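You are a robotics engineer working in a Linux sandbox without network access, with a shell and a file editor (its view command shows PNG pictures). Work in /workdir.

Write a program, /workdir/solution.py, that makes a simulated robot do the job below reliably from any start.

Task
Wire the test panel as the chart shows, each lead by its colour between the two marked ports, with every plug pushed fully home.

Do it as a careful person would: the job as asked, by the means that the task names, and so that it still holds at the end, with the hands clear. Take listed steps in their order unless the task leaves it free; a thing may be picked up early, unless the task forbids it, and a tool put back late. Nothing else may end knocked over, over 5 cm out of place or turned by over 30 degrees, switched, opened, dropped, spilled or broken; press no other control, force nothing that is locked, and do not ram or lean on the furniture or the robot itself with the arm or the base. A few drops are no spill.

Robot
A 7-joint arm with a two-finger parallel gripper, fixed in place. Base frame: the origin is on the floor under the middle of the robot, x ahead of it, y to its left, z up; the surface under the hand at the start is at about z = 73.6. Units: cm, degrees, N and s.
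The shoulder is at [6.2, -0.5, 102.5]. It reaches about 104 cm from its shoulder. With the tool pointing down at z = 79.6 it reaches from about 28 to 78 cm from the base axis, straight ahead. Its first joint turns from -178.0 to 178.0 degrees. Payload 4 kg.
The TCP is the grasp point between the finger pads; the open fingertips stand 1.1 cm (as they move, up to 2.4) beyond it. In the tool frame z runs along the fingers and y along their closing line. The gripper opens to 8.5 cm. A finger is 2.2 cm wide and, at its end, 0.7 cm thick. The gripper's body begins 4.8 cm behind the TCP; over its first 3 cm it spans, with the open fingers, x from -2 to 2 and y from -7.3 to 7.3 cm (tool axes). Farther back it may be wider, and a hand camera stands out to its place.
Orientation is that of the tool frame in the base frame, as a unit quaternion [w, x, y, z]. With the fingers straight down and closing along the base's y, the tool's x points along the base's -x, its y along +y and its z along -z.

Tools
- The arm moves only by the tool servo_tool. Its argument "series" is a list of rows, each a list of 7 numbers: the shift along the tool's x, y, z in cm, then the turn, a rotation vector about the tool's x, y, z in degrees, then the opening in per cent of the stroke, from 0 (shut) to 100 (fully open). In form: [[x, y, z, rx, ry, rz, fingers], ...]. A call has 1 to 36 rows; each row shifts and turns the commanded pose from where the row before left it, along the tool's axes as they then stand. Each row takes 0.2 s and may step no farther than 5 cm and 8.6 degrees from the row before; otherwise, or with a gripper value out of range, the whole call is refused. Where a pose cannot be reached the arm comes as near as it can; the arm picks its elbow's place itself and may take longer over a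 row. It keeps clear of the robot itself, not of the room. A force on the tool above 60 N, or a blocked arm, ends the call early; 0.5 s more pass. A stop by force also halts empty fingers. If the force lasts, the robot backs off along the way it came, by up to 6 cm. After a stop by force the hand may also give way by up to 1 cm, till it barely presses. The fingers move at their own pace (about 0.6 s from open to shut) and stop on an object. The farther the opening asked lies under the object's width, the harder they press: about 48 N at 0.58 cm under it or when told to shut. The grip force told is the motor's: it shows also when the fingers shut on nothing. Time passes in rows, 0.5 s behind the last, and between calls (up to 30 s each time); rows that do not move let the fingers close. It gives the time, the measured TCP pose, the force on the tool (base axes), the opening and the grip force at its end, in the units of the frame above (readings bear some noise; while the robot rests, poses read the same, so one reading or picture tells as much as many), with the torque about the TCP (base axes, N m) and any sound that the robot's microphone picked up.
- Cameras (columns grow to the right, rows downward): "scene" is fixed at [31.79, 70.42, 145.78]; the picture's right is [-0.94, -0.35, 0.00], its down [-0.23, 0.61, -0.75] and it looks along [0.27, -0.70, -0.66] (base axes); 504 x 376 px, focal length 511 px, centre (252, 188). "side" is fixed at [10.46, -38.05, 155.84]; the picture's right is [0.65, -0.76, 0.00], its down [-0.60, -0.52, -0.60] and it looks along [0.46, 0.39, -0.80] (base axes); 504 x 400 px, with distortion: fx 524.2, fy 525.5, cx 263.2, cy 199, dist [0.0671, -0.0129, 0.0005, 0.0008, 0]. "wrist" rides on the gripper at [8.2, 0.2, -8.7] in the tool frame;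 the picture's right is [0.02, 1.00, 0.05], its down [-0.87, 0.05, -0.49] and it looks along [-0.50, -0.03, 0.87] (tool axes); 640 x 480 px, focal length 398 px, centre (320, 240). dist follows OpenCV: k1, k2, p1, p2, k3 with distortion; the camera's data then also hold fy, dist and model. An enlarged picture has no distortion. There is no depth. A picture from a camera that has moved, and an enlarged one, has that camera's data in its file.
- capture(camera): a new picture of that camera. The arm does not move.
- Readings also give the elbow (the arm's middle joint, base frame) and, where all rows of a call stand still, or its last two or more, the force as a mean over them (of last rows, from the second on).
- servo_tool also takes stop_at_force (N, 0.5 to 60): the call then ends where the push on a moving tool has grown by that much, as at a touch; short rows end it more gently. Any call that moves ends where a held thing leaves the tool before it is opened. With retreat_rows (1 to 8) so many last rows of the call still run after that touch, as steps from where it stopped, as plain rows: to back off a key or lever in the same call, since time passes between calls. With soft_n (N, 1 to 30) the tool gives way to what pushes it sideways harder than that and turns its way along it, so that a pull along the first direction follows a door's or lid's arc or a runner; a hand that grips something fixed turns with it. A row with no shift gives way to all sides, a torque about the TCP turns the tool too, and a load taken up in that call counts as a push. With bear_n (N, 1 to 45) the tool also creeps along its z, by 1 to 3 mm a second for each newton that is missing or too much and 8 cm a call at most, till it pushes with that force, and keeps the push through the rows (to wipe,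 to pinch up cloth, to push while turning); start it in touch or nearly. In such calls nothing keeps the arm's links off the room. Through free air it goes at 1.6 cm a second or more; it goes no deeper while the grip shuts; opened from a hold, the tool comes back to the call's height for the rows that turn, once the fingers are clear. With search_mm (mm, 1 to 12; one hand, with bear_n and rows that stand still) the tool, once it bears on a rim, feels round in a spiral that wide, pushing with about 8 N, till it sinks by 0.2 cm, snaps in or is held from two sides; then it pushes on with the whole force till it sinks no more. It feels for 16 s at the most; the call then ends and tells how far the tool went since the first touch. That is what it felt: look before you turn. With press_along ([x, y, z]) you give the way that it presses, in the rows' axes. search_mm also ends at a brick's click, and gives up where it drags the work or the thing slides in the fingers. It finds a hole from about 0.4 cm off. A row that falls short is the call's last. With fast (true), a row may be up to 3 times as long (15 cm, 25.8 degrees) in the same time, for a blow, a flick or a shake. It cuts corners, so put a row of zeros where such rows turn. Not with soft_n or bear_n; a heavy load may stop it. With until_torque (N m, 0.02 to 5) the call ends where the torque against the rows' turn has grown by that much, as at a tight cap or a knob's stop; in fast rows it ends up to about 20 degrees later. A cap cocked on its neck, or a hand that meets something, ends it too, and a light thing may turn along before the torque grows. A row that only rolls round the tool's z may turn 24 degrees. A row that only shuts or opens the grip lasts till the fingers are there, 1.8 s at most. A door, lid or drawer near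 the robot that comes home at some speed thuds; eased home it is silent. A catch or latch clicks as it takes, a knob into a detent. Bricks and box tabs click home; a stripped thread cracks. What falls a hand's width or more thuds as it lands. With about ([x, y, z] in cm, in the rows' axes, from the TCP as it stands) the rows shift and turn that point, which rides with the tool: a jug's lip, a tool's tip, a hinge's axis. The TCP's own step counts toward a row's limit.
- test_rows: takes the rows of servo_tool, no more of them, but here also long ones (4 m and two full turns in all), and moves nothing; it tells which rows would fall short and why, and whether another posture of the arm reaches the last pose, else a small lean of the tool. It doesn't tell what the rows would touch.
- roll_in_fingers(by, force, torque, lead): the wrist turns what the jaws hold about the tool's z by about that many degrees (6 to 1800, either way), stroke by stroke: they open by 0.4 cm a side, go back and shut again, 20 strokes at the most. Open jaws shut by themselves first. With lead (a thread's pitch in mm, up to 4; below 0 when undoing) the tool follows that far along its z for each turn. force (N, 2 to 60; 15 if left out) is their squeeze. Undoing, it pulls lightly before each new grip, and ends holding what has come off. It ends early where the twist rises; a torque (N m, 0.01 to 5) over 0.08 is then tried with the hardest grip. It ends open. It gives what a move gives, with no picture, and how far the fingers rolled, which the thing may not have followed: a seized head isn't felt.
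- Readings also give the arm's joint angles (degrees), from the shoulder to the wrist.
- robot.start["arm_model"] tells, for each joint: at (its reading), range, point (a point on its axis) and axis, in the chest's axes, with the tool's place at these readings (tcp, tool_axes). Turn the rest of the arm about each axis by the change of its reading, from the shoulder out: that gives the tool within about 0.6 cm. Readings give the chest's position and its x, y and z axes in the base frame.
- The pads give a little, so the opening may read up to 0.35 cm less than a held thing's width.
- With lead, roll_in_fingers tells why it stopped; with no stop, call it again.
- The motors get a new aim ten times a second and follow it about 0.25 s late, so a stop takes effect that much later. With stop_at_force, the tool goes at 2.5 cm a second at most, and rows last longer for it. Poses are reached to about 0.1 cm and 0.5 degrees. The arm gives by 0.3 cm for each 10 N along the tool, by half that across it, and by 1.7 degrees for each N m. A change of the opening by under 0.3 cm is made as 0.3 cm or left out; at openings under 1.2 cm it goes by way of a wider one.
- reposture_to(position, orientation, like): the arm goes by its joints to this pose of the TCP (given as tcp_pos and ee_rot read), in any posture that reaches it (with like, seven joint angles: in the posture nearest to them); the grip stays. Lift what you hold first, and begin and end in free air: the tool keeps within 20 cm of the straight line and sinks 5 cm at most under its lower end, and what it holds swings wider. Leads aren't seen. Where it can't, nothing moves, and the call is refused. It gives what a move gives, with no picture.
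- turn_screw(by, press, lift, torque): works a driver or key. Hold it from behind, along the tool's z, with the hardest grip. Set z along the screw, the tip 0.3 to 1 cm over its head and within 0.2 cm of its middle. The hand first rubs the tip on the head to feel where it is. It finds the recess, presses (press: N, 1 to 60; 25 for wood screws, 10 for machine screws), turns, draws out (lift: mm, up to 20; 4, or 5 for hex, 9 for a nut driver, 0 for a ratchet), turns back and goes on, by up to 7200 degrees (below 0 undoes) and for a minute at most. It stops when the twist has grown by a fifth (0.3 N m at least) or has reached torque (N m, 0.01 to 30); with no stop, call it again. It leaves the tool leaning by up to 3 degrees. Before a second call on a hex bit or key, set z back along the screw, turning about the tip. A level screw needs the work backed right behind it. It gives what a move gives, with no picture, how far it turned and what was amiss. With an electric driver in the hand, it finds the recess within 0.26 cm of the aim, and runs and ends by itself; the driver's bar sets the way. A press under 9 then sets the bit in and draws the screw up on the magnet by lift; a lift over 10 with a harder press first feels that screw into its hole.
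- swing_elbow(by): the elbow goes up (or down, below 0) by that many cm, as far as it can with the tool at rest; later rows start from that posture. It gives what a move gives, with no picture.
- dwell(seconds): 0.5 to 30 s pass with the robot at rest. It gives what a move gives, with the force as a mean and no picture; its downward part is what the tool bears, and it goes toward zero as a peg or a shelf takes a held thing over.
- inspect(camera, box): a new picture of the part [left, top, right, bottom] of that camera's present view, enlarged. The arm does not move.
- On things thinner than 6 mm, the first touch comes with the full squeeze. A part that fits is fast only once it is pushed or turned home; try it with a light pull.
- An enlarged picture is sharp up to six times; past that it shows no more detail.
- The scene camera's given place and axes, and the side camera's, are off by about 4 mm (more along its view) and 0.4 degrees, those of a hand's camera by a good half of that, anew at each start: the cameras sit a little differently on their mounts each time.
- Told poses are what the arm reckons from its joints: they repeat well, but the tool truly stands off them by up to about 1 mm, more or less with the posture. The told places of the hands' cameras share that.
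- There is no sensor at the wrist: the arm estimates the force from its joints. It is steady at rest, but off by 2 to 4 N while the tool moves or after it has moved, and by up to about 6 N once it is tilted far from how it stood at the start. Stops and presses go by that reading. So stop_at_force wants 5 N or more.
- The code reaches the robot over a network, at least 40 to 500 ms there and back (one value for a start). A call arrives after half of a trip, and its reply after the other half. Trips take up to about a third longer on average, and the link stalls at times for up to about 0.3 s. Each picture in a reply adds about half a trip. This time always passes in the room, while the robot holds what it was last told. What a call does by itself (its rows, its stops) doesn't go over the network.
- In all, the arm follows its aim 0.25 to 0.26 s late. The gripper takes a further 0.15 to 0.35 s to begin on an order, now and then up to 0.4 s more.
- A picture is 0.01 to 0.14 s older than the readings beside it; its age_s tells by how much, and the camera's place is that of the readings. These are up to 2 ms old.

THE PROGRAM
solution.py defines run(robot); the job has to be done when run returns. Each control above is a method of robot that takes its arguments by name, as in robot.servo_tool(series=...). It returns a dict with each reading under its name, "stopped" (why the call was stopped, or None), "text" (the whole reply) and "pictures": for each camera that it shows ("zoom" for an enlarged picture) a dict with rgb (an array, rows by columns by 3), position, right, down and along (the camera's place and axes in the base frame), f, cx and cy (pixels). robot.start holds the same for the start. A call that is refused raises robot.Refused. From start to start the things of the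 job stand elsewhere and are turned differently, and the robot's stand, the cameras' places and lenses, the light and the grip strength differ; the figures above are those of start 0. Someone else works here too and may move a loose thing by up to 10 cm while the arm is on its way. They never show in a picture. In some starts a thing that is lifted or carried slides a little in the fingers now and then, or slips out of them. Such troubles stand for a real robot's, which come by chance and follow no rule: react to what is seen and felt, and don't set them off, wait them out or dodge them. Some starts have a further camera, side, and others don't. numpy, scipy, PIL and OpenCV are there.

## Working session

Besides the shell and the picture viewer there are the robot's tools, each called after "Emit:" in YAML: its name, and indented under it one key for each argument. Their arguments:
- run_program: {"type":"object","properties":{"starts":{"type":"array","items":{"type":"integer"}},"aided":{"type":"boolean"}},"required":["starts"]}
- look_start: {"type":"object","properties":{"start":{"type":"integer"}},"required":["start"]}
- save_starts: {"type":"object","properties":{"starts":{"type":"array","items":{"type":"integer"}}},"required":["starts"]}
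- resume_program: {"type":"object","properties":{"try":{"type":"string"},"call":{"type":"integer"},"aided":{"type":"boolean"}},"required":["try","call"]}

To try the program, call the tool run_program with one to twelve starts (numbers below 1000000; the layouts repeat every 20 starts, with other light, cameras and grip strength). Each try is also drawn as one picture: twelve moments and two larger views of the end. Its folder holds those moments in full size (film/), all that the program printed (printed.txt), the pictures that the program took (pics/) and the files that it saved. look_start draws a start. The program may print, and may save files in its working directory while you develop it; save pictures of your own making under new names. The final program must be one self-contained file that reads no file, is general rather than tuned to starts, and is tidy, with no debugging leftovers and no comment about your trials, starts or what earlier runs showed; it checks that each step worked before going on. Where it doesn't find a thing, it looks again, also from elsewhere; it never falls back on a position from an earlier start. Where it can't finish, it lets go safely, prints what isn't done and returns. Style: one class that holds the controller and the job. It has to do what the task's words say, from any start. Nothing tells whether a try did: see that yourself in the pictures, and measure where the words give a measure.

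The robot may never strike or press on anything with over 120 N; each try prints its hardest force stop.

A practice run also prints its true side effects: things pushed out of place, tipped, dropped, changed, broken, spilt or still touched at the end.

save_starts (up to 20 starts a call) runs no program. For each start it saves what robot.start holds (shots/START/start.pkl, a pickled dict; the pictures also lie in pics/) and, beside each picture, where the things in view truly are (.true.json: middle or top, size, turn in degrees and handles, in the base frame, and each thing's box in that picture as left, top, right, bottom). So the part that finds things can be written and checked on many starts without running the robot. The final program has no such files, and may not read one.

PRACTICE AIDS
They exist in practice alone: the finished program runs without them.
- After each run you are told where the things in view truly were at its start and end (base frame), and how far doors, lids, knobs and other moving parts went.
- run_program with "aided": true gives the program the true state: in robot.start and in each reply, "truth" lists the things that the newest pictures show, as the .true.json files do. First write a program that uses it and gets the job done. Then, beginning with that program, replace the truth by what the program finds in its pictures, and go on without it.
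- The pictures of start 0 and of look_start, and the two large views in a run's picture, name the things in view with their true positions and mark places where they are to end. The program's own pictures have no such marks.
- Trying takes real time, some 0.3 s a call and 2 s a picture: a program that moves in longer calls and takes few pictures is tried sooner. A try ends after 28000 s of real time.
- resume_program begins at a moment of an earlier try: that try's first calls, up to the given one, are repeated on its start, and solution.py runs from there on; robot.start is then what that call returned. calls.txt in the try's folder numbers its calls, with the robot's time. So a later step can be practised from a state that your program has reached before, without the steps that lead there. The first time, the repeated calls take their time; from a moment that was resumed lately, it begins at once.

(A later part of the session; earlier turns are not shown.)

```bash
cd /workdir && ls dev && wc -l dev/[a-z]_*.py && cat dev/a_head.py dev/b_arm.py
```

```text
a_head.py
b_arm.py
base.py
brief.py
c_panel.py
charts.py
col.py
dbg.py
e1.py
e2.py
e_plugs.py
ed.py
exams.py
f_grip.py
full.py
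g_plugin.py
mont.py
off.py
t1.py
t2.py
t3.py
tri.py
truth.py
vs.py
vs2.py
  149 dev/a_head.py
  137 dev/b_arm.py
  251 dev/c_panel.py
  245 dev/e_plugs.py
  140 dev/f_grip.py
  294 dev/g_plugin.py
 1216 total
"""Wires the test panel: reads the chart, then plugs each lead into its two ports."""
import collections
import itertools

import cv2
import numpy as np
from scipy import ndimage
from scipy.optimize import least_squares
from scipy.spatial.transform import Rotation

UP = np.array([0.0, 0.0, 1.0])
TABLE_Z = 73.8  # only for the first looks; the survey of the panel measures it

# The panel at scale 1, in cm. Its frame: x into the front face, y to the left, z up from the table.
PORT_Y = np.array([25.0, 16.0, 6.9, 2.3, -2.3, -6.9, -16.0, -25.0])
PORT_Z = 4.0
BOXES = {"teal": (-10.0, 10.0, 8.5), "green": (-20.0, -12.0, 7.0), "orange": (-29.0, -21.0, 7.0)}
LABEL_Z = 6.05
FACE_CELL = 0.04
BOX_HUES = {"teal": (-0.86, 0.51), "green": (-0.36, -0.93), "orange": (0.55, -0.83)}

# A plug at scale 1, along its axis from the middle of its body towards the pin.
BODY_RADIUS = 0.65
BODY_HALF = 1.3
TAIL = -2.3
PIN_LENGTH = {"white": 1.4, "red": 1.4, "black": 0.95, "blue": 1.4}
PIN_RADIUS = {"white": 0.17, "red": 0.17, "black": 0.27, "blue": 0.17}
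COLOURS = tuple(PIN_LENGTH)
CONTRAST = {"white": (0.33, 0.34, 0.33), "black": (-0.33, -0.34, -0.33),
            "red": (0.7, -0.5, -0.2), "blue": (-0.6, -0.1, 0.7)}

# The arm, in cm.
HAND_LENGTH = 31.0
EASY_REACH = 69.0
FULL_REACH = 71.5
WIDE_OPEN = 8.5
SAFE_HEIGHT = 13.5

TUG = 10.0  # N: a cord that pulls harder than this is caught
HOME_GAP = 0.09  # cm: a plug that stands out farther is not home
MAX_ROUNDS = 50
MAX_SETBACKS = 12


def unit(v):
    return v / np.linalg.norm(v, axis=-1, keepdims=True)


def wrap(degrees):
    return (degrees + 180.0) % 360.0 - 180.0


def bearing(v):
    return float(np.degrees(np.arctan2(v[1], v[0])))


def turn(axes, degrees):
    return Rotation.from_euler(axes, degrees, degrees=True).as_matrix()


def tool_axes(attitude):
    """Tool axes for (heading, roll, pitch). At zero the fingers point down, with the camera behind."""
    heading, roll, pitch = attitude
    return turn("ZXY", [heading, roll, -pitch]) @ np.diag([-1.0, 1.0, -1.0])


def finger_reach(gap):
    """How far the fingertips stand beyond the TCP at that opening."""
    return float(np.interp(gap, [0.0, 1.3, 2.8, 4.0, 6.0, 8.5], [2.43, 2.4, 2.31, 2.18, 1.83, 1.1]))


def plug_axis(pose):
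    heading, rise = np.radians(pose[3:5])
    return np.array([np.cos(heading) * np.cos(rise), np.sin(heading) * np.cos(rise), np.sin(rise)])


def same_plug(pose, other):
    along, across, _ = np.abs((other[:3] - pose[:3]) @ turn("z", pose[3]))
    return along < 2.2 and across < 1.0


def project(view, points):
    """Pixels (centres at whole numbers) of points in the base frame."""
    local = (np.asarray(points) - view["eye"]) @ view["axes"]
    return local[..., :2] / np.maximum(local[..., 2:], 1e-3) * view["f"] + view["centre"]


def rays(view, pixels):
    flat = (np.asarray(pixels, float) - view["centre"]) / view["f"]
    return unit(np.concatenate([flat, np.ones_like(flat[..., :1])], -1) @ view["axes"].T)


def on_plane(view, pixels, point, normal):
    ray = rays(view, pixels)
    return view["eye"] + ray * (((point - view["eye"]) @ normal) / (ray @ normal))[..., None]


def sample(image, pixels, outside=0.0):
    """The image's values at an array of pixels of any shape."""
    flat = np.asarray(pixels, np.float32).reshape(-1, 2)
    count = len(flat)
    flat = np.pad(flat, ((0, -count % 1024), (0, 0))).reshape(-1, 1024, 2)
    values = cv2.remap(image, flat, None, cv2.INTER_LINEAR, borderValue=(outside,) * 4)
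    return values.reshape((-1,) + image.shape[2:])[:count].reshape(np.shape(pixels)[:-1] + image.shape[2:])


def ramp(x, low, high):
    return np.clip((x - low) / (high - low), 0.0, 1.0)


def disc(radius):
    return cv2.getStructuringElement(cv2.MORPH_ELLIPSE, (2 * round(radius) + 1,) * 2)


def log_colour(rgb, blur):
    """Logarithms of the colours, relative to the picture's prevailing colour."""
    logs = np.log(cv2.GaussianBlur(rgb.astype(np.float32), (0, 0), blur) + 8.0)
    return logs - np.median(logs[::4, ::4].reshape(-1, 3), axis=0)


def peaks(score, floor, spacing):
    """Indices of the local maxima above the floor, best first."""
    found = np.argwhere((score >= ndimage.maximum_filter(score, spacing)) & (score > floor))
    return found[np.argsort(-score[tuple(found.T)])]


class PanelWiring:
    """The arm's controller and the wiring job."""

    def __init__(self, robot):
        self.robot = robot
        self.snapped = False
        self.read(robot.start)
        self.opening = WIDE_OPEN
        self.mount_error = np.zeros(6)
        self.origin = np.array([0.0, 0.0, TABLE_Z])
        self.heading = bearing(self.tcp)
        self.scale = 1.02
        self.lens = self.make_view(robot.start["pictures"]["wrist"])
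        self.camera_place = (self.lens["eye"] - self.tcp) @ self.axes
        self.camera_axes = self.axes.T @ self.lens["axes"]
        self.shoulder = np.add(robot.start["chest position"], robot.start["arm_model"]["point"][0]) * [1, 1, 0]
        self.shoulder[2] = robot.start["chest position"][2]
        self.labels = {}
        self.wiring = []
        self.plugged = {}  # how far the plug stands out, for each port that has one
        self.failed_grips = []
        self.shifts = 0
        self.setbacks = collections.Counter()

    # ------------------------------------------------------------------ the arm

    def read(self, reply):
        self.tcp = np.array(reply["tcp_pos"], float)
        self.axes = Rotation.from_quat(np.roll(reply["ee_rot"], -1)).as_matrix()
        self.force = np.array(reply["contact_force"], float)
        self.gap = reply["finger_gap"]
        self.joints = np.array(reply["joint angles"], float)
        self.stopped = reply["stopped"]
        self.snapped |= "snap" in str(reply.get("heard"))
        angles = Rotation.from_matrix(self.axes @ np.diag([-1.0, 1.0, -1.0])).as_euler("ZXY", degrees=True)
        wound = bearing(self.tcp) + 1.1 * (self.joints[6] + 35.0)
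        self.attitude = np.array([wound + wrap(angles[0] - wound), angles[1], -angles[2]])

    def servo(self, rows, **options):
        """Runs rows of shifts and turns; False if the robot stopped them."""
        series = [[*map(float, row), float(np.clip(self.opening / 0.085, 0, 100))] for row in rows]
        for first in range(0, len(series), 36):
            self.read(self.robot.servo_tool(series=series[first:first + 36], **options))
            if self.stopped:
                return False
        return True

    def rows_through(self, waypoints, step):
        rows, place, attitude = [], self.tcp, self.attitude
        for goal, goal_attitude in waypoints:
            shift, change = goal - place, np.asarray(goal_attitude, float) - attitude
            count = int(max(np.linalg.norm(shift) / step, np.abs(change).sum() / 8.0)) + 1
            for index in range(count):
                before, after = (tool_axes(attitude + change * (index + k) / count) for k in (0, 1))
                spin = Rotation.from_matrix(before.T @ after).as_rotvec(degrees=True)
                rows.append([*(shift / count @ before), *spin])
            place, attitude = goal, attitude + change
        return rows

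    def move(self, place, attitude=None, via=(), step=4.0, **options):
        goal = (np.asarray(place, float), self.attitude if attitude is None else attitude)
        return self.servo(self.rows_through([*via, goal], step), **options)

    def settle(self, place, attitude, within):
        """Takes out what a move has left over."""
        for _ in range(3):
            if np.abs(place - self.tcp).max() < within:
                break
            self.move(self.tcp + 0.8 * (place - self.tcp), attitude)

    def travel(self, place, attitude):
        """Moves the empty hand, first rising clear of the panel and the leads."""
        rise = self.origin[2] + SAFE_HEIGHT - self.tcp[2]
        if rise > 1.5:
            self.move(self.tcp + UP * rise)
        if not self.well_postured():
            print('POSTURE')  # DBG
            self.take_posture()
        return self.move(place, attitude)

    def reach(self, place, attitude):
        """The distance from the shoulder to the wrist for that pose."""
        return np.linalg.norm(place - HAND_LENGTH * tool_axes(attitude)[:, 2] - self.shoulder)

    def wrist_heading(self, heading, place):
        """The heading, unwound into the range that the wrist can turn through at that place."""
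        middle = bearing(place - self.shoulder) + 30.0
        return middle + wrap(heading - middle)

    def set_fingers(self, opening):
        self.opening = opening
        return self.servo(np.zeros((3, 6)))

    def take_posture(self):
        """Draws the hand back, with the elbow to the right and the wrist so that it can turn a plug either way."""
        azimuth = bearing(self.tcp)
        like = [azimuth - 30.0, 25.0, -45.0, 88.0, -160.0, -78.0, -25.0]
        for pitch, height in ((0, 30), (45, 40), (45, 40), (25, 36), (60, 48), (60, 48), (0, 38), (0, 30)):
            place = turn("z", azimuth) @ [48.0 + pitch / 4, 0.0, self.origin[2] + height]
            quaternion = np.roll(Rotation.from_matrix(tool_axes((azimuth, 0.0, pitch))).as_quat(), 1)
            try:
                self.read(self.robot.reposture_to(position=place.tolist(), orientation=quaternion.tolist(), like=like))
            except self.robot.Refused:
                print('REFUSED', pitch)  # DBG
                self.move(place, (self.attitude[0] + wrap(azimuth - self.attitude[0]), 0.0, pitch))
            if self.well_postured():
                return

    def well_postured(self):
        return -85.0 < self.joints[2] < -10.0 and self.joints[4] < 0.0 and self.joints[5] < 0.0

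    # ------------------------------------------------------------------ the cameras

    def make_view(self, picture, on_hand=True):
        view = {"rgb": np.asarray(picture["rgb"]), "f": picture["f"],
                "centre": np.array([picture["cx"], picture["cy"]]) - 0.5,
                "eye": np.array(picture["position"], float),
                "axes": np.column_stack([picture[key] for key in ("right", "down", "along")])}
        if on_hand:
            view.update(told=(view["eye"], view["axes"]), tcp=self.tcp, tool=self.axes, gap=self.gap)
            view = self.corrected(view, self.mount_error)
        return view

    @staticmethod
    def corrected(view, error):
        """The view with the hand camera shifted and turned on its bracket."""
        eye, axes = view["told"]
        twist = Rotation.from_rotvec(view["tool"] @ error[3:], degrees=True).as_matrix()
        return dict(view, eye=eye + view["tool"] @ error[:3], axes=twist @ axes)

    def look(self):
        return self.make_view(self.robot.capture(camera="wrist")["pictures"]["wrist"])

    def viewpoint(self, target, attitude, distance):
        """A pose from which the camera sees the target a little off the fingers, leaning out if it is far."""
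        aim = self.camera_place + distance * self.camera_axes @ unit(np.array([0.0, -0.1, 1.0]))
        outward = np.radians(bearing(target - self.shoulder) - attitude[0])
        for lean in range(0, 50, 2):
            leant = np.add(attitude, [0.0, lean * np.sin(outward), lean * np.cos(outward)])
            place = target - tool_axes(leant) @ aim
            place[2] = max(place[2], self.origin[2] + SAFE_HEIGHT + 4.0 * abs(np.sin(np.radians(leant[1]))))
            if self.reach(place, leant) < EASY_REACH:
                break
        return place, leant

    def look_at(self, target, attitude, distance):
        self.travel(*self.viewpoint(target, attitude, distance))
        return self.look()

    def enlarge(self, target, width):
        """An enlarged picture of what the hand camera sees round the target, that many cm wide."""
        view = dict(self.lens, eye=self.tcp + self.axes @ self.camera_place, axes=self.axes @ self.camera_axes)
        return self.zoom(project(view, target), width * view["f"] / np.linalg.norm(target - view["eye"]))

    def zoom(self, pixel, width):
        size = np.array(self.lens["rgb"].shape[1::-1])
        half = 0.5 * size * np.clip(width / size[0], 0.2, 1.0)
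        middle = np.clip(pixel, half, size - half)
        box = [int(round(edge)) for edge in (*(middle - half), *(middle + half))]
        return self.make_view(self.robot.inspect(camera="wrist", box=box)["pictures"]["zoom"])
```

```bash
cd /workdir && cat dev/g_plugin.py
```

```text
    # ------------------------------------------------------------------ the plug in the hand

    def holding(self):
        return abs(self.gap - 2 * BODY_RADIUS * self.scale) < 0.25

    def held_outline(self, colour):
        """Points on those edges of a plug that show between the fingers, and the way the edges run there."""
        tip, pin = BODY_HALF + PIN_LENGTH[colour], PIN_RADIUS[colour]
        arcs = ((tip - 0.12, pin - 0.05, range(-50, 51, 25)), (BODY_HALF, 0.63, range(-60, 61, 12)),
                (-1.27, 0.625, (-135, -125, -115, 115, 125, 135)), (-1.31, 0.42, range(-60, 61, 30)),
                (TAIL, 0.28, (-130, -120, -40, 0, 40, 120, 130)))
        edges = [((t, radius * np.sin(angle), radius * np.cos(angle)), (0.0, np.cos(angle), -np.sin(angle)))
                 for t, radius, angles in arcs for angle in np.radians(angles)]
        for side in (-1, 1):
            edges += [((t, side * (0.28 + 0.14 * (t - TAIL)), 0.0), (1.0, side * 0.14, 0.0))
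                      for t in np.linspace(-2.25, -1.7, 5)]
            edges += [((t, side * pin, 0.0), (1.0, 0.0, 0.0)) for t in np.arange(tip - 0.2, 2.0, -0.2)]
        return np.transpose(edges, (1, 0, 2)) * self.scale

    def held_scores(self, view, colour, holds, blur):
        """How well the picture's edges bear out each of these ways of holding the plug, from 0 to 1."""
        per_cm = view["f"] / np.linalg.norm(view["tcp"] - view["eye"])
        logs = log_colour(view["rgb"], blur * per_cm)
        across, down = (np.gradient(logs, axis=axis) * blur * per_cm for axis in (1, 0))
        tensor = np.dstack([(across * across).sum(-1), (across * down).sum(-1), (down * down).sum(-1)])
        tensor /= tensor[..., :1] + tensor[..., 2:] + 0.12 ** 2
        points, runs = self.held_outline(colour)
        frames = view["tool"] @ np.diag([-1.0, 1.0, -1.0]) @ turn("y", -holds[:, 3:])
        placed = (view["tcp"] + holds[:, :3] @ view["tool"].T)[:, None] + points @ frames.transpose(0, 2, 1)
        pixels = project(view, placed)
        run = unit(project(view, placed + 0.01 * runs @ frames.transpose(0, 2, 1)) - pixels)
        weights = np.dstack([run[..., 1] ** 2, -2 * run[..., 0] * run[..., 1], run[..., 0] ** 2])
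        return np.sqrt(np.abs((sample(tensor, pixels) * weights).sum(-1))).mean(1)

    def fit_held(self, view, colour, held, spread):
        """The hold that suits the picture best, about within the spread of the given one, and its score.

        A hold is the middle of the plug's body in the tool frame, then the rise of its pin against the tool.
        """
        random = np.random.default_rng(0)
        holds = held + spread * random.normal(size=(12000, 4))
        for blur in (0.04, 0.03, 0.02, 0.015, 0.015):
            scores = self.held_scores(view, colour, holds, blur)
            order = np.argsort(0.01 * (((holds - held) / spread) ** 2).sum(1) - scores)
            best, score = holds[order[:60]], scores[order[0]]
            first, second, third = random.choice(best, (3, 2500))
            holds = np.r_[best, first + 0.5 * (second - third) + random.normal(size=(2500, 4)) * blur * [0.5, 0.3, 0.5, 20]]
        return best[0], score

    def check_held(self, view, colour, held):
        """The hold as the picture shows it, in case the plug has slid. None if no such plug shows."""
        steady, steady_score = self.fit_held(view, colour, held, np.array([0.08, 0.04, 0.04, 1.0]))
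        slid, slid_score = self.fit_held(view, colour, held, np.array([0.6, 0.04, 0.35, 14.0]))
        print('  # fit', steady - held, round(steady_score, 2), slid - held, round(slid_score, 2))  # DBG
        if slid_score > steady_score + 0.025: print('SLID%d' % view['n'], (slid - held).round(1))  # DBG
        if max(steady_score, slid_score) < 0.42:
            print('NOHELD%d' % view['n'])  # DBG
            return None
        return slid if slid_score > steady_score + 0.025 else steady

    def put_down(self):
        """Lays whatever the fingers hold on the table before the panel."""
        if self.opening == 0.0 and self.gap > 0.03:
            x, y, _ = self.to_panel(self.tcp)
            place = self.from_panel([min(x, -12.0), min(y, 18.0), 0.0])
            place -= unit((place - self.shoulder) * [1, 1, 0]) * max(self.reach(place, (0, 0, 0)) - 66.0, 0.0)
            self.move(self.tcp - turn("z", self.heading)[:, 0] * np.clip(x + 7.0, 0.0, 4.0), stop_at_force=15.0)
            self.move(place + UP * 8.0, (self.attitude[0], 0.0, 0.0), stop_at_force=TUG)
            self.move(self.tcp * [1, 1, 0] + UP * (self.origin[2] + 2.7), stop_at_force=7.0)
        self.let_go()

    # ------------------------------------------------------------------ plugging in

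    def home_pose(self, index, held):
        """The hand's pose with the held plug fully home. The hand rolls about the plug to reach a far port."""
        body = self.from_panel([-BODY_HALF, PORT_Y[index], PORT_Z])
        side = np.sign(wrap(bearing(body - self.shoulder) - self.heading))
        for roll in range(0, 38, 2):
            attitude = np.array([self.heading, side * roll, -held[3]])
            place = body - tool_axes(attitude) @ held[:3]
            if self.reach(place, attitude) < EASY_REACH + roll / 20:
                break
        return place, attitude

    def ready_pose(self, index, held, clearance):
        """The hand's pose with the pin's tip that far before the port."""
        home, attitude = self.home_pose(index, held)
        return home - turn("z", self.heading)[:, 0] * (PIN_LENGTH[self.wiring[index]] * self.scale + clearance), attitude

    def carry(self, index, held):
        """Lifts the plug over the other leads and lowers it before its port. Stops if the cord catches."""
        ready, attitude = self.ready_pose(index, held, 1.1)
        back = -turn("z", self.heading)[:, 0]
        level = UP * (self.origin[2] + 12.5)
        above = ready * [1, 1, 0] + level + back
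        lifted = self.tcp * [1, 1, 0] + level + back * max(self.to_panel(self.tcp)[0] + 11.0, 0.0)
        trail = 13.0 if len(self.open_ports(self.wiring[index])) == 2 else 5.0  # keeps a loose end off the panel
        legs = [(self.tcp + UP * 2.5, self.attitude), (lifted + 2.5 * unit(above - lifted), self.attitude),
                (above + trail * back, attitude), (above, attitude), (ready, attitude)]
        return all(self.pull(*leg) and self.holding() for leg in legs)

    def take_aim(self, index, held):
        """Looks between the fingers at the plug and its port. Gives the hold; None if the plug can't go in so."""
        for _ in range(3):
            view = self.enlarge(self.tcp + self.axes @ (held[:3] - [1.1, 0.0, 0.0]), 10.0)
            seen = self.check_held(view, self.wiring[index], held)
            if seen is None or not self.hand_fits(*self.home_pose(index, seen), self.gap, -0.25):
                print('UNFIT')  # DBG
                return None
            print('held', self.wiring[index], view['n'], seen, self.true_error(self.held_pose(seen), self.wiring[index]))  # DBG
            moved, held = np.abs(seen - held) @ [1.0, 0.0, 1.0, 0.05] > 0.5, seen
            if not moved:
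                break
            self.move(*self.ready_pose(index, held, 1.1), step=0.5, stop_at_force=TUG)
        rings = [ring[5:-5, 5:-5] for ring in self.port_patterns(view)]
        marks = self.find_marks(dict(view, gap=WIDE_OPEN), rings, (PORT_Y[index], PORT_Z), 0.45, 0.5)
        print('  # port', index, [(m['place'] - (PORT_Y[index], PORT_Z), m['score']) for m in marks])  # DBG
        if not marks:
            print('NOPORT%d' % view['n'])  # DBG
            return None
        self.fit_panel([(view, (0.0, PORT_Y[index], PORT_Z), marks[0]["pixel"])], [0.2, 0.2, 0.01, 0.0, 0.0, 0.0])
        return held

    def press(self, index, held):
        """Pushes the plug in by small steps, wiggling it when it is tight, until it snaps home.

        False if its pin stands on the port's rim.
        """
        home, _ = self.home_pose(index, held)
        inward, left, _ = turn("z", self.heading).T
        wiggle = np.diff([0 * UP, UP, UP, left, left, -UP, -UP, -left, -left, 0 * UP], axis=0)
        push = 0.0
        for _ in range(22):
            shifts = [0.15 * inward, *(0.15 * wiggle if push > 9.0 else []), 0 * UP, 0 * UP]
            self.servo(np.pad(shifts @ self.axes, ((0, 0), (0, 3))))
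            short, push = (home - self.tcp) @ inward, -self.force @ inward
            print('  push', self.wiring[index], index, np.r_[(self.tcp - home) @ turn('z', self.heading), (self.force @ turn('z', self.heading))[1:]], round(push, 1), self.snapped)  # DBG
            on_rim = short > PIN_LENGTH[self.wiring[index]] * self.scale - 0.35 and push > 11.5
            if (self.snapped and (push > 7.0 or short < -0.2)) or on_rim or short < -0.6 or push > 42.0 or not self.holding():
                break
        self.move(self.tcp - inward * (np.clip(push / 20.0, 0.0, 1.5) + 0.6 * on_rim), step=0.3)
        return not on_rim

    def insert(self, index, held):
        """Feeds the pin into the port, a little higher or lower if it catches, and pushes the plug home."""
        self.snapped = False
        for offset in (0.0, -0.15, 0.15, -0.3, 0.3):
            start, attitude = self.ready_pose(index, held, 0.4)
            start += offset * tool_axes(attitude)[:, 2]
            self.move(start, attitude, step=0.5)
            self.settle(start, attitude, 0.08)
            stroke = PIN_LENGTH[self.wiring[index]] * self.scale + 0.2
            self.move(self.tcp + turn("z", self.heading)[:, 0] * stroke, step=0.15, stop_at_force=8.0)
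            if not self.holding():
                return False
            if self.press(index, held):
                return True
        return False

    def plug_in(self, plug, grip):
        index = min(self.open_ports(plug["colour"]), key=lambda port: abs(PORT_Y[port]))
        if not self.close_on(grip):
            return False
        held = np.r_[(plug["pose"][:3] - self.tcp) @ self.axes * [1, 0, 1], plug["pose"][4] - self.attitude[2]]
        held = self.take_aim(index, held) if self.carry(index, held) else None
        if held is not None and self.insert(index, held):
            self.let_go()
        else:
            print('FAIL', self.gap, self.stopped)  # DBG
            self.put_down()
        self.check_port(index)
        return index in self.plugged

    def gap_at_port(self, index):
        """How far the plug in that port stands out from fully home, in cm; None if there is no plug."""
        view = self.look_at(self.port(index), (self.heading, 0.0, 12.0), 22.0)
        if not self.track_panel(view) and self.find_panel_again():
            view = self.look_at(self.port(index), (self.heading, 0.0, 12.0), 22.0)
        fits = [self.fit_plug(np.r_[self.from_panel([-BODY_HALF - out, PORT_Y[index], PORT_Z]), self.heading, 0.0],
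                              [view], self.wiring[index], [0.5, 0.5, 0.01, 4.0, 0.5]) for out in (0.0, 0.5, 1.0)]
        pose, support = max(fits, key=lambda fit: fit[1])
        x, y, _ = self.to_panel(pose[:3])
        print('gap', index, self.wiring[index], round(-(x + BODY_HALF) * self.scale, 3), round(support, 2), y - PORT_Y[index], self.true_error(pose, self.wiring[index]))  # DBG
        return -(x + BODY_HALF) * self.scale if support > 0.4 and abs(y - PORT_Y[index]) < 0.3 else None

    def reseat(self, index, gap):
        """Takes a plug that stands out of its port by its rear end and pushes it on."""
        held = np.array([-0.8, 0.0, 1.7, 0.0])
        home, attitude = self.home_pose(index, held)
        self.snapped = False
        if self.close_on({"place": home - gap * turn("z", self.heading)[:, 0], "attitude": attitude, "opening": 2.8,
                          "width": 2 * BODY_RADIUS * self.scale, "point": self.port(index)}):
            self.press(index, held)
            self.let_go()

    def check_port(self, index):
        """Looks whether a plug sits in the port, and pushes it on if it is not fully home."""
        gap = self.gap_at_port(index)
        for _ in range(2):
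            if gap is not None and gap > HOME_GAP:
                self.reseat(index, gap)
                gap = self.gap_at_port(index)
        self.plugged.pop(index, None)
        if gap is not None:
            self.plugged[index] = gap

    # ------------------------------------------------------------------ the job

    def open_ports(self, colour):
        return [index for index, wanted in enumerate(self.wiring) if wanted == colour and index not in self.plugged]

    def under_loop(self, plug, colour):
        """Whether the plug lies where the lead of that colour hangs once it is plugged in."""
        left, right = PORT_Y[np.array(self.wiring) == colour]
        x, y, _ = self.to_panel(plug["pose"][:3])
        return right - 2.0 < y < left + 2.0 and x > -10.0 - 0.5 * (left - right)

    def lies_under_another(self, colour, plugs):
        """Whether another cord cuts this lead's picture in two."""
        ends = [plug for plug in plugs if plug["colour"] == colour]
        table = ends[0]["table"]
        lead = cv2.morphologyEx(table[colour] + 1 - table["seen"], cv2.MORPH_CLOSE, disc(1))
        pieces = ndimage.maximum_filter(ndimage.label(lead > 0.5, np.ones((3, 3)))[0], 7).astype(np.float32)
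        return len({float(sample(pieces, np.round(self.map_cells(table, end["pose"][:3])))) for end in ends}) > 1

    def next_plug(self):
        """The loose plug to take next: that of a lead already begun, else the one least likely to cause a tangle."""
        wanted = [colour for colour in COLOURS if self.open_ports(colour)]
        begun = [colour for colour in wanted if len(self.open_ports(colour)) == 1 and self.setbacks[colour] < 4]
        plugs = self.scan_table(begun or wanted)
        if not plugs:
            self.setbacks.update(2 * (begun or wanted))

        def effort(plug):
            colour, grip = plug["colour"], self.working_grip(plug)
            return (0.5 * (min(grip["cost"], 1.5) if grip else 1.5) + 3.0 * max(0.85 - plug["support"], 0.0)
                    + 0.2 * COLOURS.index(colour) + 0.4 * max(self.setbacks[colour] - 2, 0)
                    + 1.0 * self.lies_under_another(colour, plugs)
                    + 0.6 * sum(self.under_loop(other, colour) for other in plugs if other["colour"] != colour)
                    + 0.6 * any(self.under_loop(plug, done) for done in COLOURS if done not in wanted))

        print('efforts', [round(effort(p), 2) for p in plugs])  # DBG
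        return min(plugs, key=effort, default=None)

    def work_on(self, plug):
        """Plugs it in, or first lays it where the fingers can get at it."""
        grip = self.working_grip(plug)
        if not grip or grip["cost"] > 0.55 + 0.35 * self.shifts:
            other = self.shifting_grip(plug)
            if other and (not grip or other["cost"] + 0.1 + 0.2 * self.shifts < grip["cost"]):
                self.shift_plug(plug, other)
                self.shifts += 1
                return
        if grip:
            self.shifts = 0 if self.plug_in(plug, grip) else -1

    def wire_panel(self):
        for _ in range(MAX_ROUNDS):
            print('=== round', _, sorted(self.plugged), 'call', self.robot.calls)  # DBG
            if _ > 17: break  # DBG
            count, plug = len(self.plugged), self.next_plug()
            if plug:
                colour, plug = plug["colour"], self.examine(plug)
                if plug:
                    self.work_on(plug)
                self.setbacks[colour] = 0 if len(self.plugged) > count else self.setbacks[colour] + 1
            if self.finished():
                for index in range(len(PORT_Y)):
                    self.check_port(index)
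                if self.finished():
                    return

    def finished(self):
        """Whether every lead is either plugged in or given up."""
        return all(not self.open_ports(colour) or self.setbacks[colour] > MAX_SETBACKS for colour in COLOURS)

    def run(self):
        try:
            if not self.find_panel():
                print("Not done: the test panel was not found.")
            elif not self.read_chart():
                print("Not done: the chart could not be read.")
            else:
                self.wire_panel()
            self.look_at(self.from_panel([-8, 0, 0]), (self.heading, 0, 10), 42)  # DBG
            self.take_posture()
        except self.robot.Refused as refusal:
            print(f"Stopped, as the robot refused a move: {refusal}")
            self.put_down()
        print('END', sorted(self.plugged))  # DBG
        for index, colour in enumerate(self.wiring):
            if self.plugged.get(index, np.inf) > HOME_GAP:
                print(f"Not done: no {colour} plug is fully home in port {index + 1} from the left.")
```

```bash
cd /workdir && cat dev/f_grip.py
```

```text
    # ------------------------------------------------------------------ taking a plug

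    def hand_fits(self, place, attitude, opening, margin=0.35):
        """Whether the arm reaches that pose with the gripper and its camera clear of the panel."""
        tip, half = finger_reach(opening), opening / 2
        section = np.array([(1.1, half + 0.7, tip), (1.1, half + 1.4, 1.0), (1.9, half + 3.2, -2.4), (2.0, 6.6, -6.2)])
        edge = np.concatenate([np.linspace(low, high, 6) for low, high in zip(section, section[1:])])
        camera = self.camera_place + list(itertools.product((-2.5, 2.5), (-2.5, 2.5), (2.0,)))
        hull = np.concatenate([edge * [end, side, 1] for end in (-1, 1) for side in (-1, 1)] + [camera])
        x, y, z = self.to_panel(place + hull @ tool_axes(attitude).T).T
        top = np.where((np.abs(y) < 10.5) | (x > 3.5), 8.6, 7.1) + margin
        touches = (x + margin > np.where(z < 2.0, -0.25, 0.0)) & (x < 12.5) & (np.abs(y) < 30.5) & (z < top)
        return not touches.any() and self.reach(place, attitude) < FULL_REACH

    def plan_grips(self, table, things, point, heading, rise, radius, cost):
        """Ways to set the fingers down either side of a round thing, each with a cost for what is in their way."""
        axes = turn("z", heading)
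        across = np.arange(0.0, 2.2, 0.06)
        grid = np.stack(np.meshgrid(np.arange(-1.2, 1.21, 0.06), radius + across, [0.0]), -1)[:, :, 0]
        plays, costs = [], []
        for side in (1, -1):
            area = sample(things, self.map_cells(table, point + grid * [1, side, 1] @ axes.T), 0.15).sum(1) * 0.06 ** 2
            options = {play: bias + 2.0 * area[np.abs(across - play - 0.35) < 0.45].sum()
                       + area[across < play - 0.1].sum() for play, bias in ((0.5, 0.0), (0.25, 0.08), (1.0, 0.05))}
            plays.append(min(options, key=options.get))
            costs.append(min(options.values()))
        attitude = np.array([self.wrist_heading(heading, point), 0.0, np.clip(rise, -20.0, 20.0)])
        lowest = self.origin[2] + 0.08 + 1.1 * abs(np.sin(np.radians(attitude[2])))
        depth = np.clip(point[2] - lowest, 0.1, 0.8)
        place = point + axes[:, 1] * (plays[0] - plays[1]) / 2 - tool_axes(attitude)[:, 2] * (2.4 - depth)
        opening = 2 * radius + sum(plays)
        cost += sum(costs) + 0.7 * sum(np.linalg.norm(point - failed) < 0.7 for failed in self.failed_grips)
        grip = {"place": place, "attitude": attitude, "opening": opening, "cost": cost, "point": point,
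                "width": 2 * radius}
        return [grip] if self.hand_fits(place, attitude, opening) else []

    def plug_grips(self, plug, spots, flip=0.0):
        """Grips on a plug, at spots given as (distance along it, radius there, cost)."""
        pose, things, burden = plug["pose"], self.clutter(plug["table"], plug), 1.0 * self.covered(plug)
        return [grip for along, radius, cost in spots for grip in self.plan_grips(
            plug["table"], things, pose[:3] + along * self.scale * plug_axis(pose), pose[3] + flip,
            pose[4] * np.cos(np.radians(flip)), radius * self.scale, cost + burden)]

    def working_grip(self, plug):
        """The best grip from which the plug can be pushed home, if there is one."""
        spots = [(along, BODY_RADIUS, cost) for along, cost in ((-0.75, 0.0), (-1.0, 0.05), (-0.5, 0.1), (-1.25, 0.2))]
        return min(self.plug_grips(plug, spots), key=lambda grip: grip["cost"], default=None)

    def shifting_grip(self, plug):
        """The best grip of any kind, on the body, the pin or the cord, to lay the plug somewhere else."""
        spots = [(along, BODY_RADIUS, 0.0) for along in (-1.6, -0.8, 0.0, 0.8, 1.6)]
        spots.append((BODY_HALF + 1.35 / self.scale, 0.25, 0.4))
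        grips = self.plug_grips(plug, spots) + self.plug_grips(plug, spots, 180.0)
        table = plug["table"]
        cord = self.trace_cord(table, plug, 18.0)
        for index in range(2, len(cord) - 2):
            things = self.clutter(table, plug, cord[max(index - 4, 0):index + 5])
            point = on_plane(table["view"], project(table["view"], cord[index, :3] * [1, 1, 0] + UP * table["corner"][2]),
                             self.origin + 0.2 * UP, UP)
            for flip in (0.0, 180.0):
                grips += self.plan_grips(table, things, point, cord[index, 3] + flip, 0.0, 0.3, 0.2 + 0.015 * index)
        return min(grips, key=lambda grip: grip["cost"] + abs(grip["attitude"][0] - self.attitude[0]) / 2000,
                   default=None)

    def close_on(self, grip):
        """Sets the fingers down and shuts them. False, with the hand raised again, if they hold something else."""
        place, attitude = grip["place"], grip["attitude"]
        self.opening = grip["opening"]
        up = turn("ZX", attitude[:2]) @ UP
        if self.move(place + up * 7.0, attitude, via=[(place + up * 9.5, attitude)], step=2.5):
            if self.move(place + up * 1.7, attitude, stop_at_force=9.0):
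                self.settle(place + up * 1.7, attitude, 0.12)
                self.move(place, attitude, step=0.3, stop_at_force=7.0)
        short = self.tcp[2] - place[2]
        print('grip', {'cost': 0, **grip}, 'short', short)  # DBG
        if short < 0.42:
            if self.stopped:
                self.move(self.tcp + 0.08 * UP)
            self.set_fingers(0.0)
            if self.gap > 0.03 and abs(self.gap - grip["width"]) < (0.2 if grip["width"] > 1.0 else 0.6):
                return True
        self.failed_grips.append(grip["point"])
        self.let_go(grip["opening"])
        return False

    def pull(self, place, attitude):
        """Moves with a lead in the hand. If its cord catches, gives it slack again and returns False."""
        start = self.tcp
        for _ in range(2):
            if self.move(place, attitude, step=1.5, stop_at_force=TUG):
                return True
            if self.gap < 0.03:
                return False
            self.move(self.tcp + (start - self.tcp) * 3.0 / max(np.linalg.norm(start - self.tcp), 3.0), step=1.0)
        return False

    def let_go(self, opening=2.5):
        """Opens the fingers a little and draws them back along themselves."""
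        self.set_fingers(max(opening, self.gap + 0.4))
        back = -self.axes[:, 2]
        self.move(self.tcp + back * 3.0, step=1.0)
        inward = unit((self.shoulder - self.tcp) * [1, 1, 0])
        rise = max(self.origin[2] + SAFE_HEIGHT - self.tcp[2], 1.0)
        self.move(self.tcp + UP * rise + inward * 2.0, step=2.5)
        self.opening = WIDE_OPEN

    def free_shift(self, plug, grip):
        """A shift to a bare piece of table, across as little as may be, that does not stretch a half-plugged lead."""
        table, place = plug["table"], plug["pose"][:3]
        things = self.clutter(table, plug, self.trace_cord(table, plug, 18.0))
        room = cv2.distanceTransform(np.uint8(things < 0.2), cv2.DIST_L2, 3) * table["cell"]
        room = np.minimum(room, 4.5) * (0.6 + 0.4 * table["seen"])
        shifts = np.array([turn("z", angle)[:, 0] * length for angle in range(0, 360, 15) for length in range(5, 14)])
        spots = place + shifts
        costs = 0.12 * np.linalg.norm(shifts, axis=1) - sample(room, self.map_cells(table, spots))
        costs += 1.0 * (sample(things, self.map_cells(table, np.linspace(place + 0.3 * shifts, spots, 40))) > 0.2).any(0)
        for ends in (spots, grip["point"] + shifts):
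            x = self.to_panel(ends)[:, 0]
            costs += 0.5 * (np.maximum(x + 13.0, 0.0) + np.maximum(-32.0 - x, 0.0))
        costs += [50.0 * (not self.hand_fits(grip["place"] + shift, grip["attitude"], 2.5)) for shift in shifts]
        if np.linalg.norm(grip["point"] - place) > 3.0:  # a cord can only pull
            costs += 6.0 * np.maximum(0.6 - unit(shifts) @ unit(grip["point"] - place), 0.0)
        for index in self.plugged:
            if self.wiring[index] == plug["colour"]:
                anchor = self.from_panel([-5.0, PORT_Y[index], 0.0])
                allowed = max(np.linalg.norm(place - anchor) - 1.0, 17.0)
                costs += 3.0 * np.maximum(np.linalg.norm(spots - anchor, axis=1) - allowed, 0.0)
        return shifts[costs.argmin()]

    def shift_plug(self, plug, grip):
        """Lays a plug that is hard to get at on a bare piece of table."""
        shift = self.free_shift(plug, grip)
        print('shift', (shift @ turn('z', self.heading))[:2].round(), round(np.linalg.norm(grip['point'] - plug['pose'][:3])), 'covered' * self.covered(plug))  # DBG
        if self.close_on(grip):
            start = self.tcp
            if self.pull(start + 0.2 * shift + UP * 6.0, self.attitude):
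                self.pull(start + shift + UP * 6.0, self.attitude)
            self.move(self.tcp * [1, 1, 0] + UP * (self.origin[2] + 2.7), stop_at_force=7.0)
            self.let_go()
```

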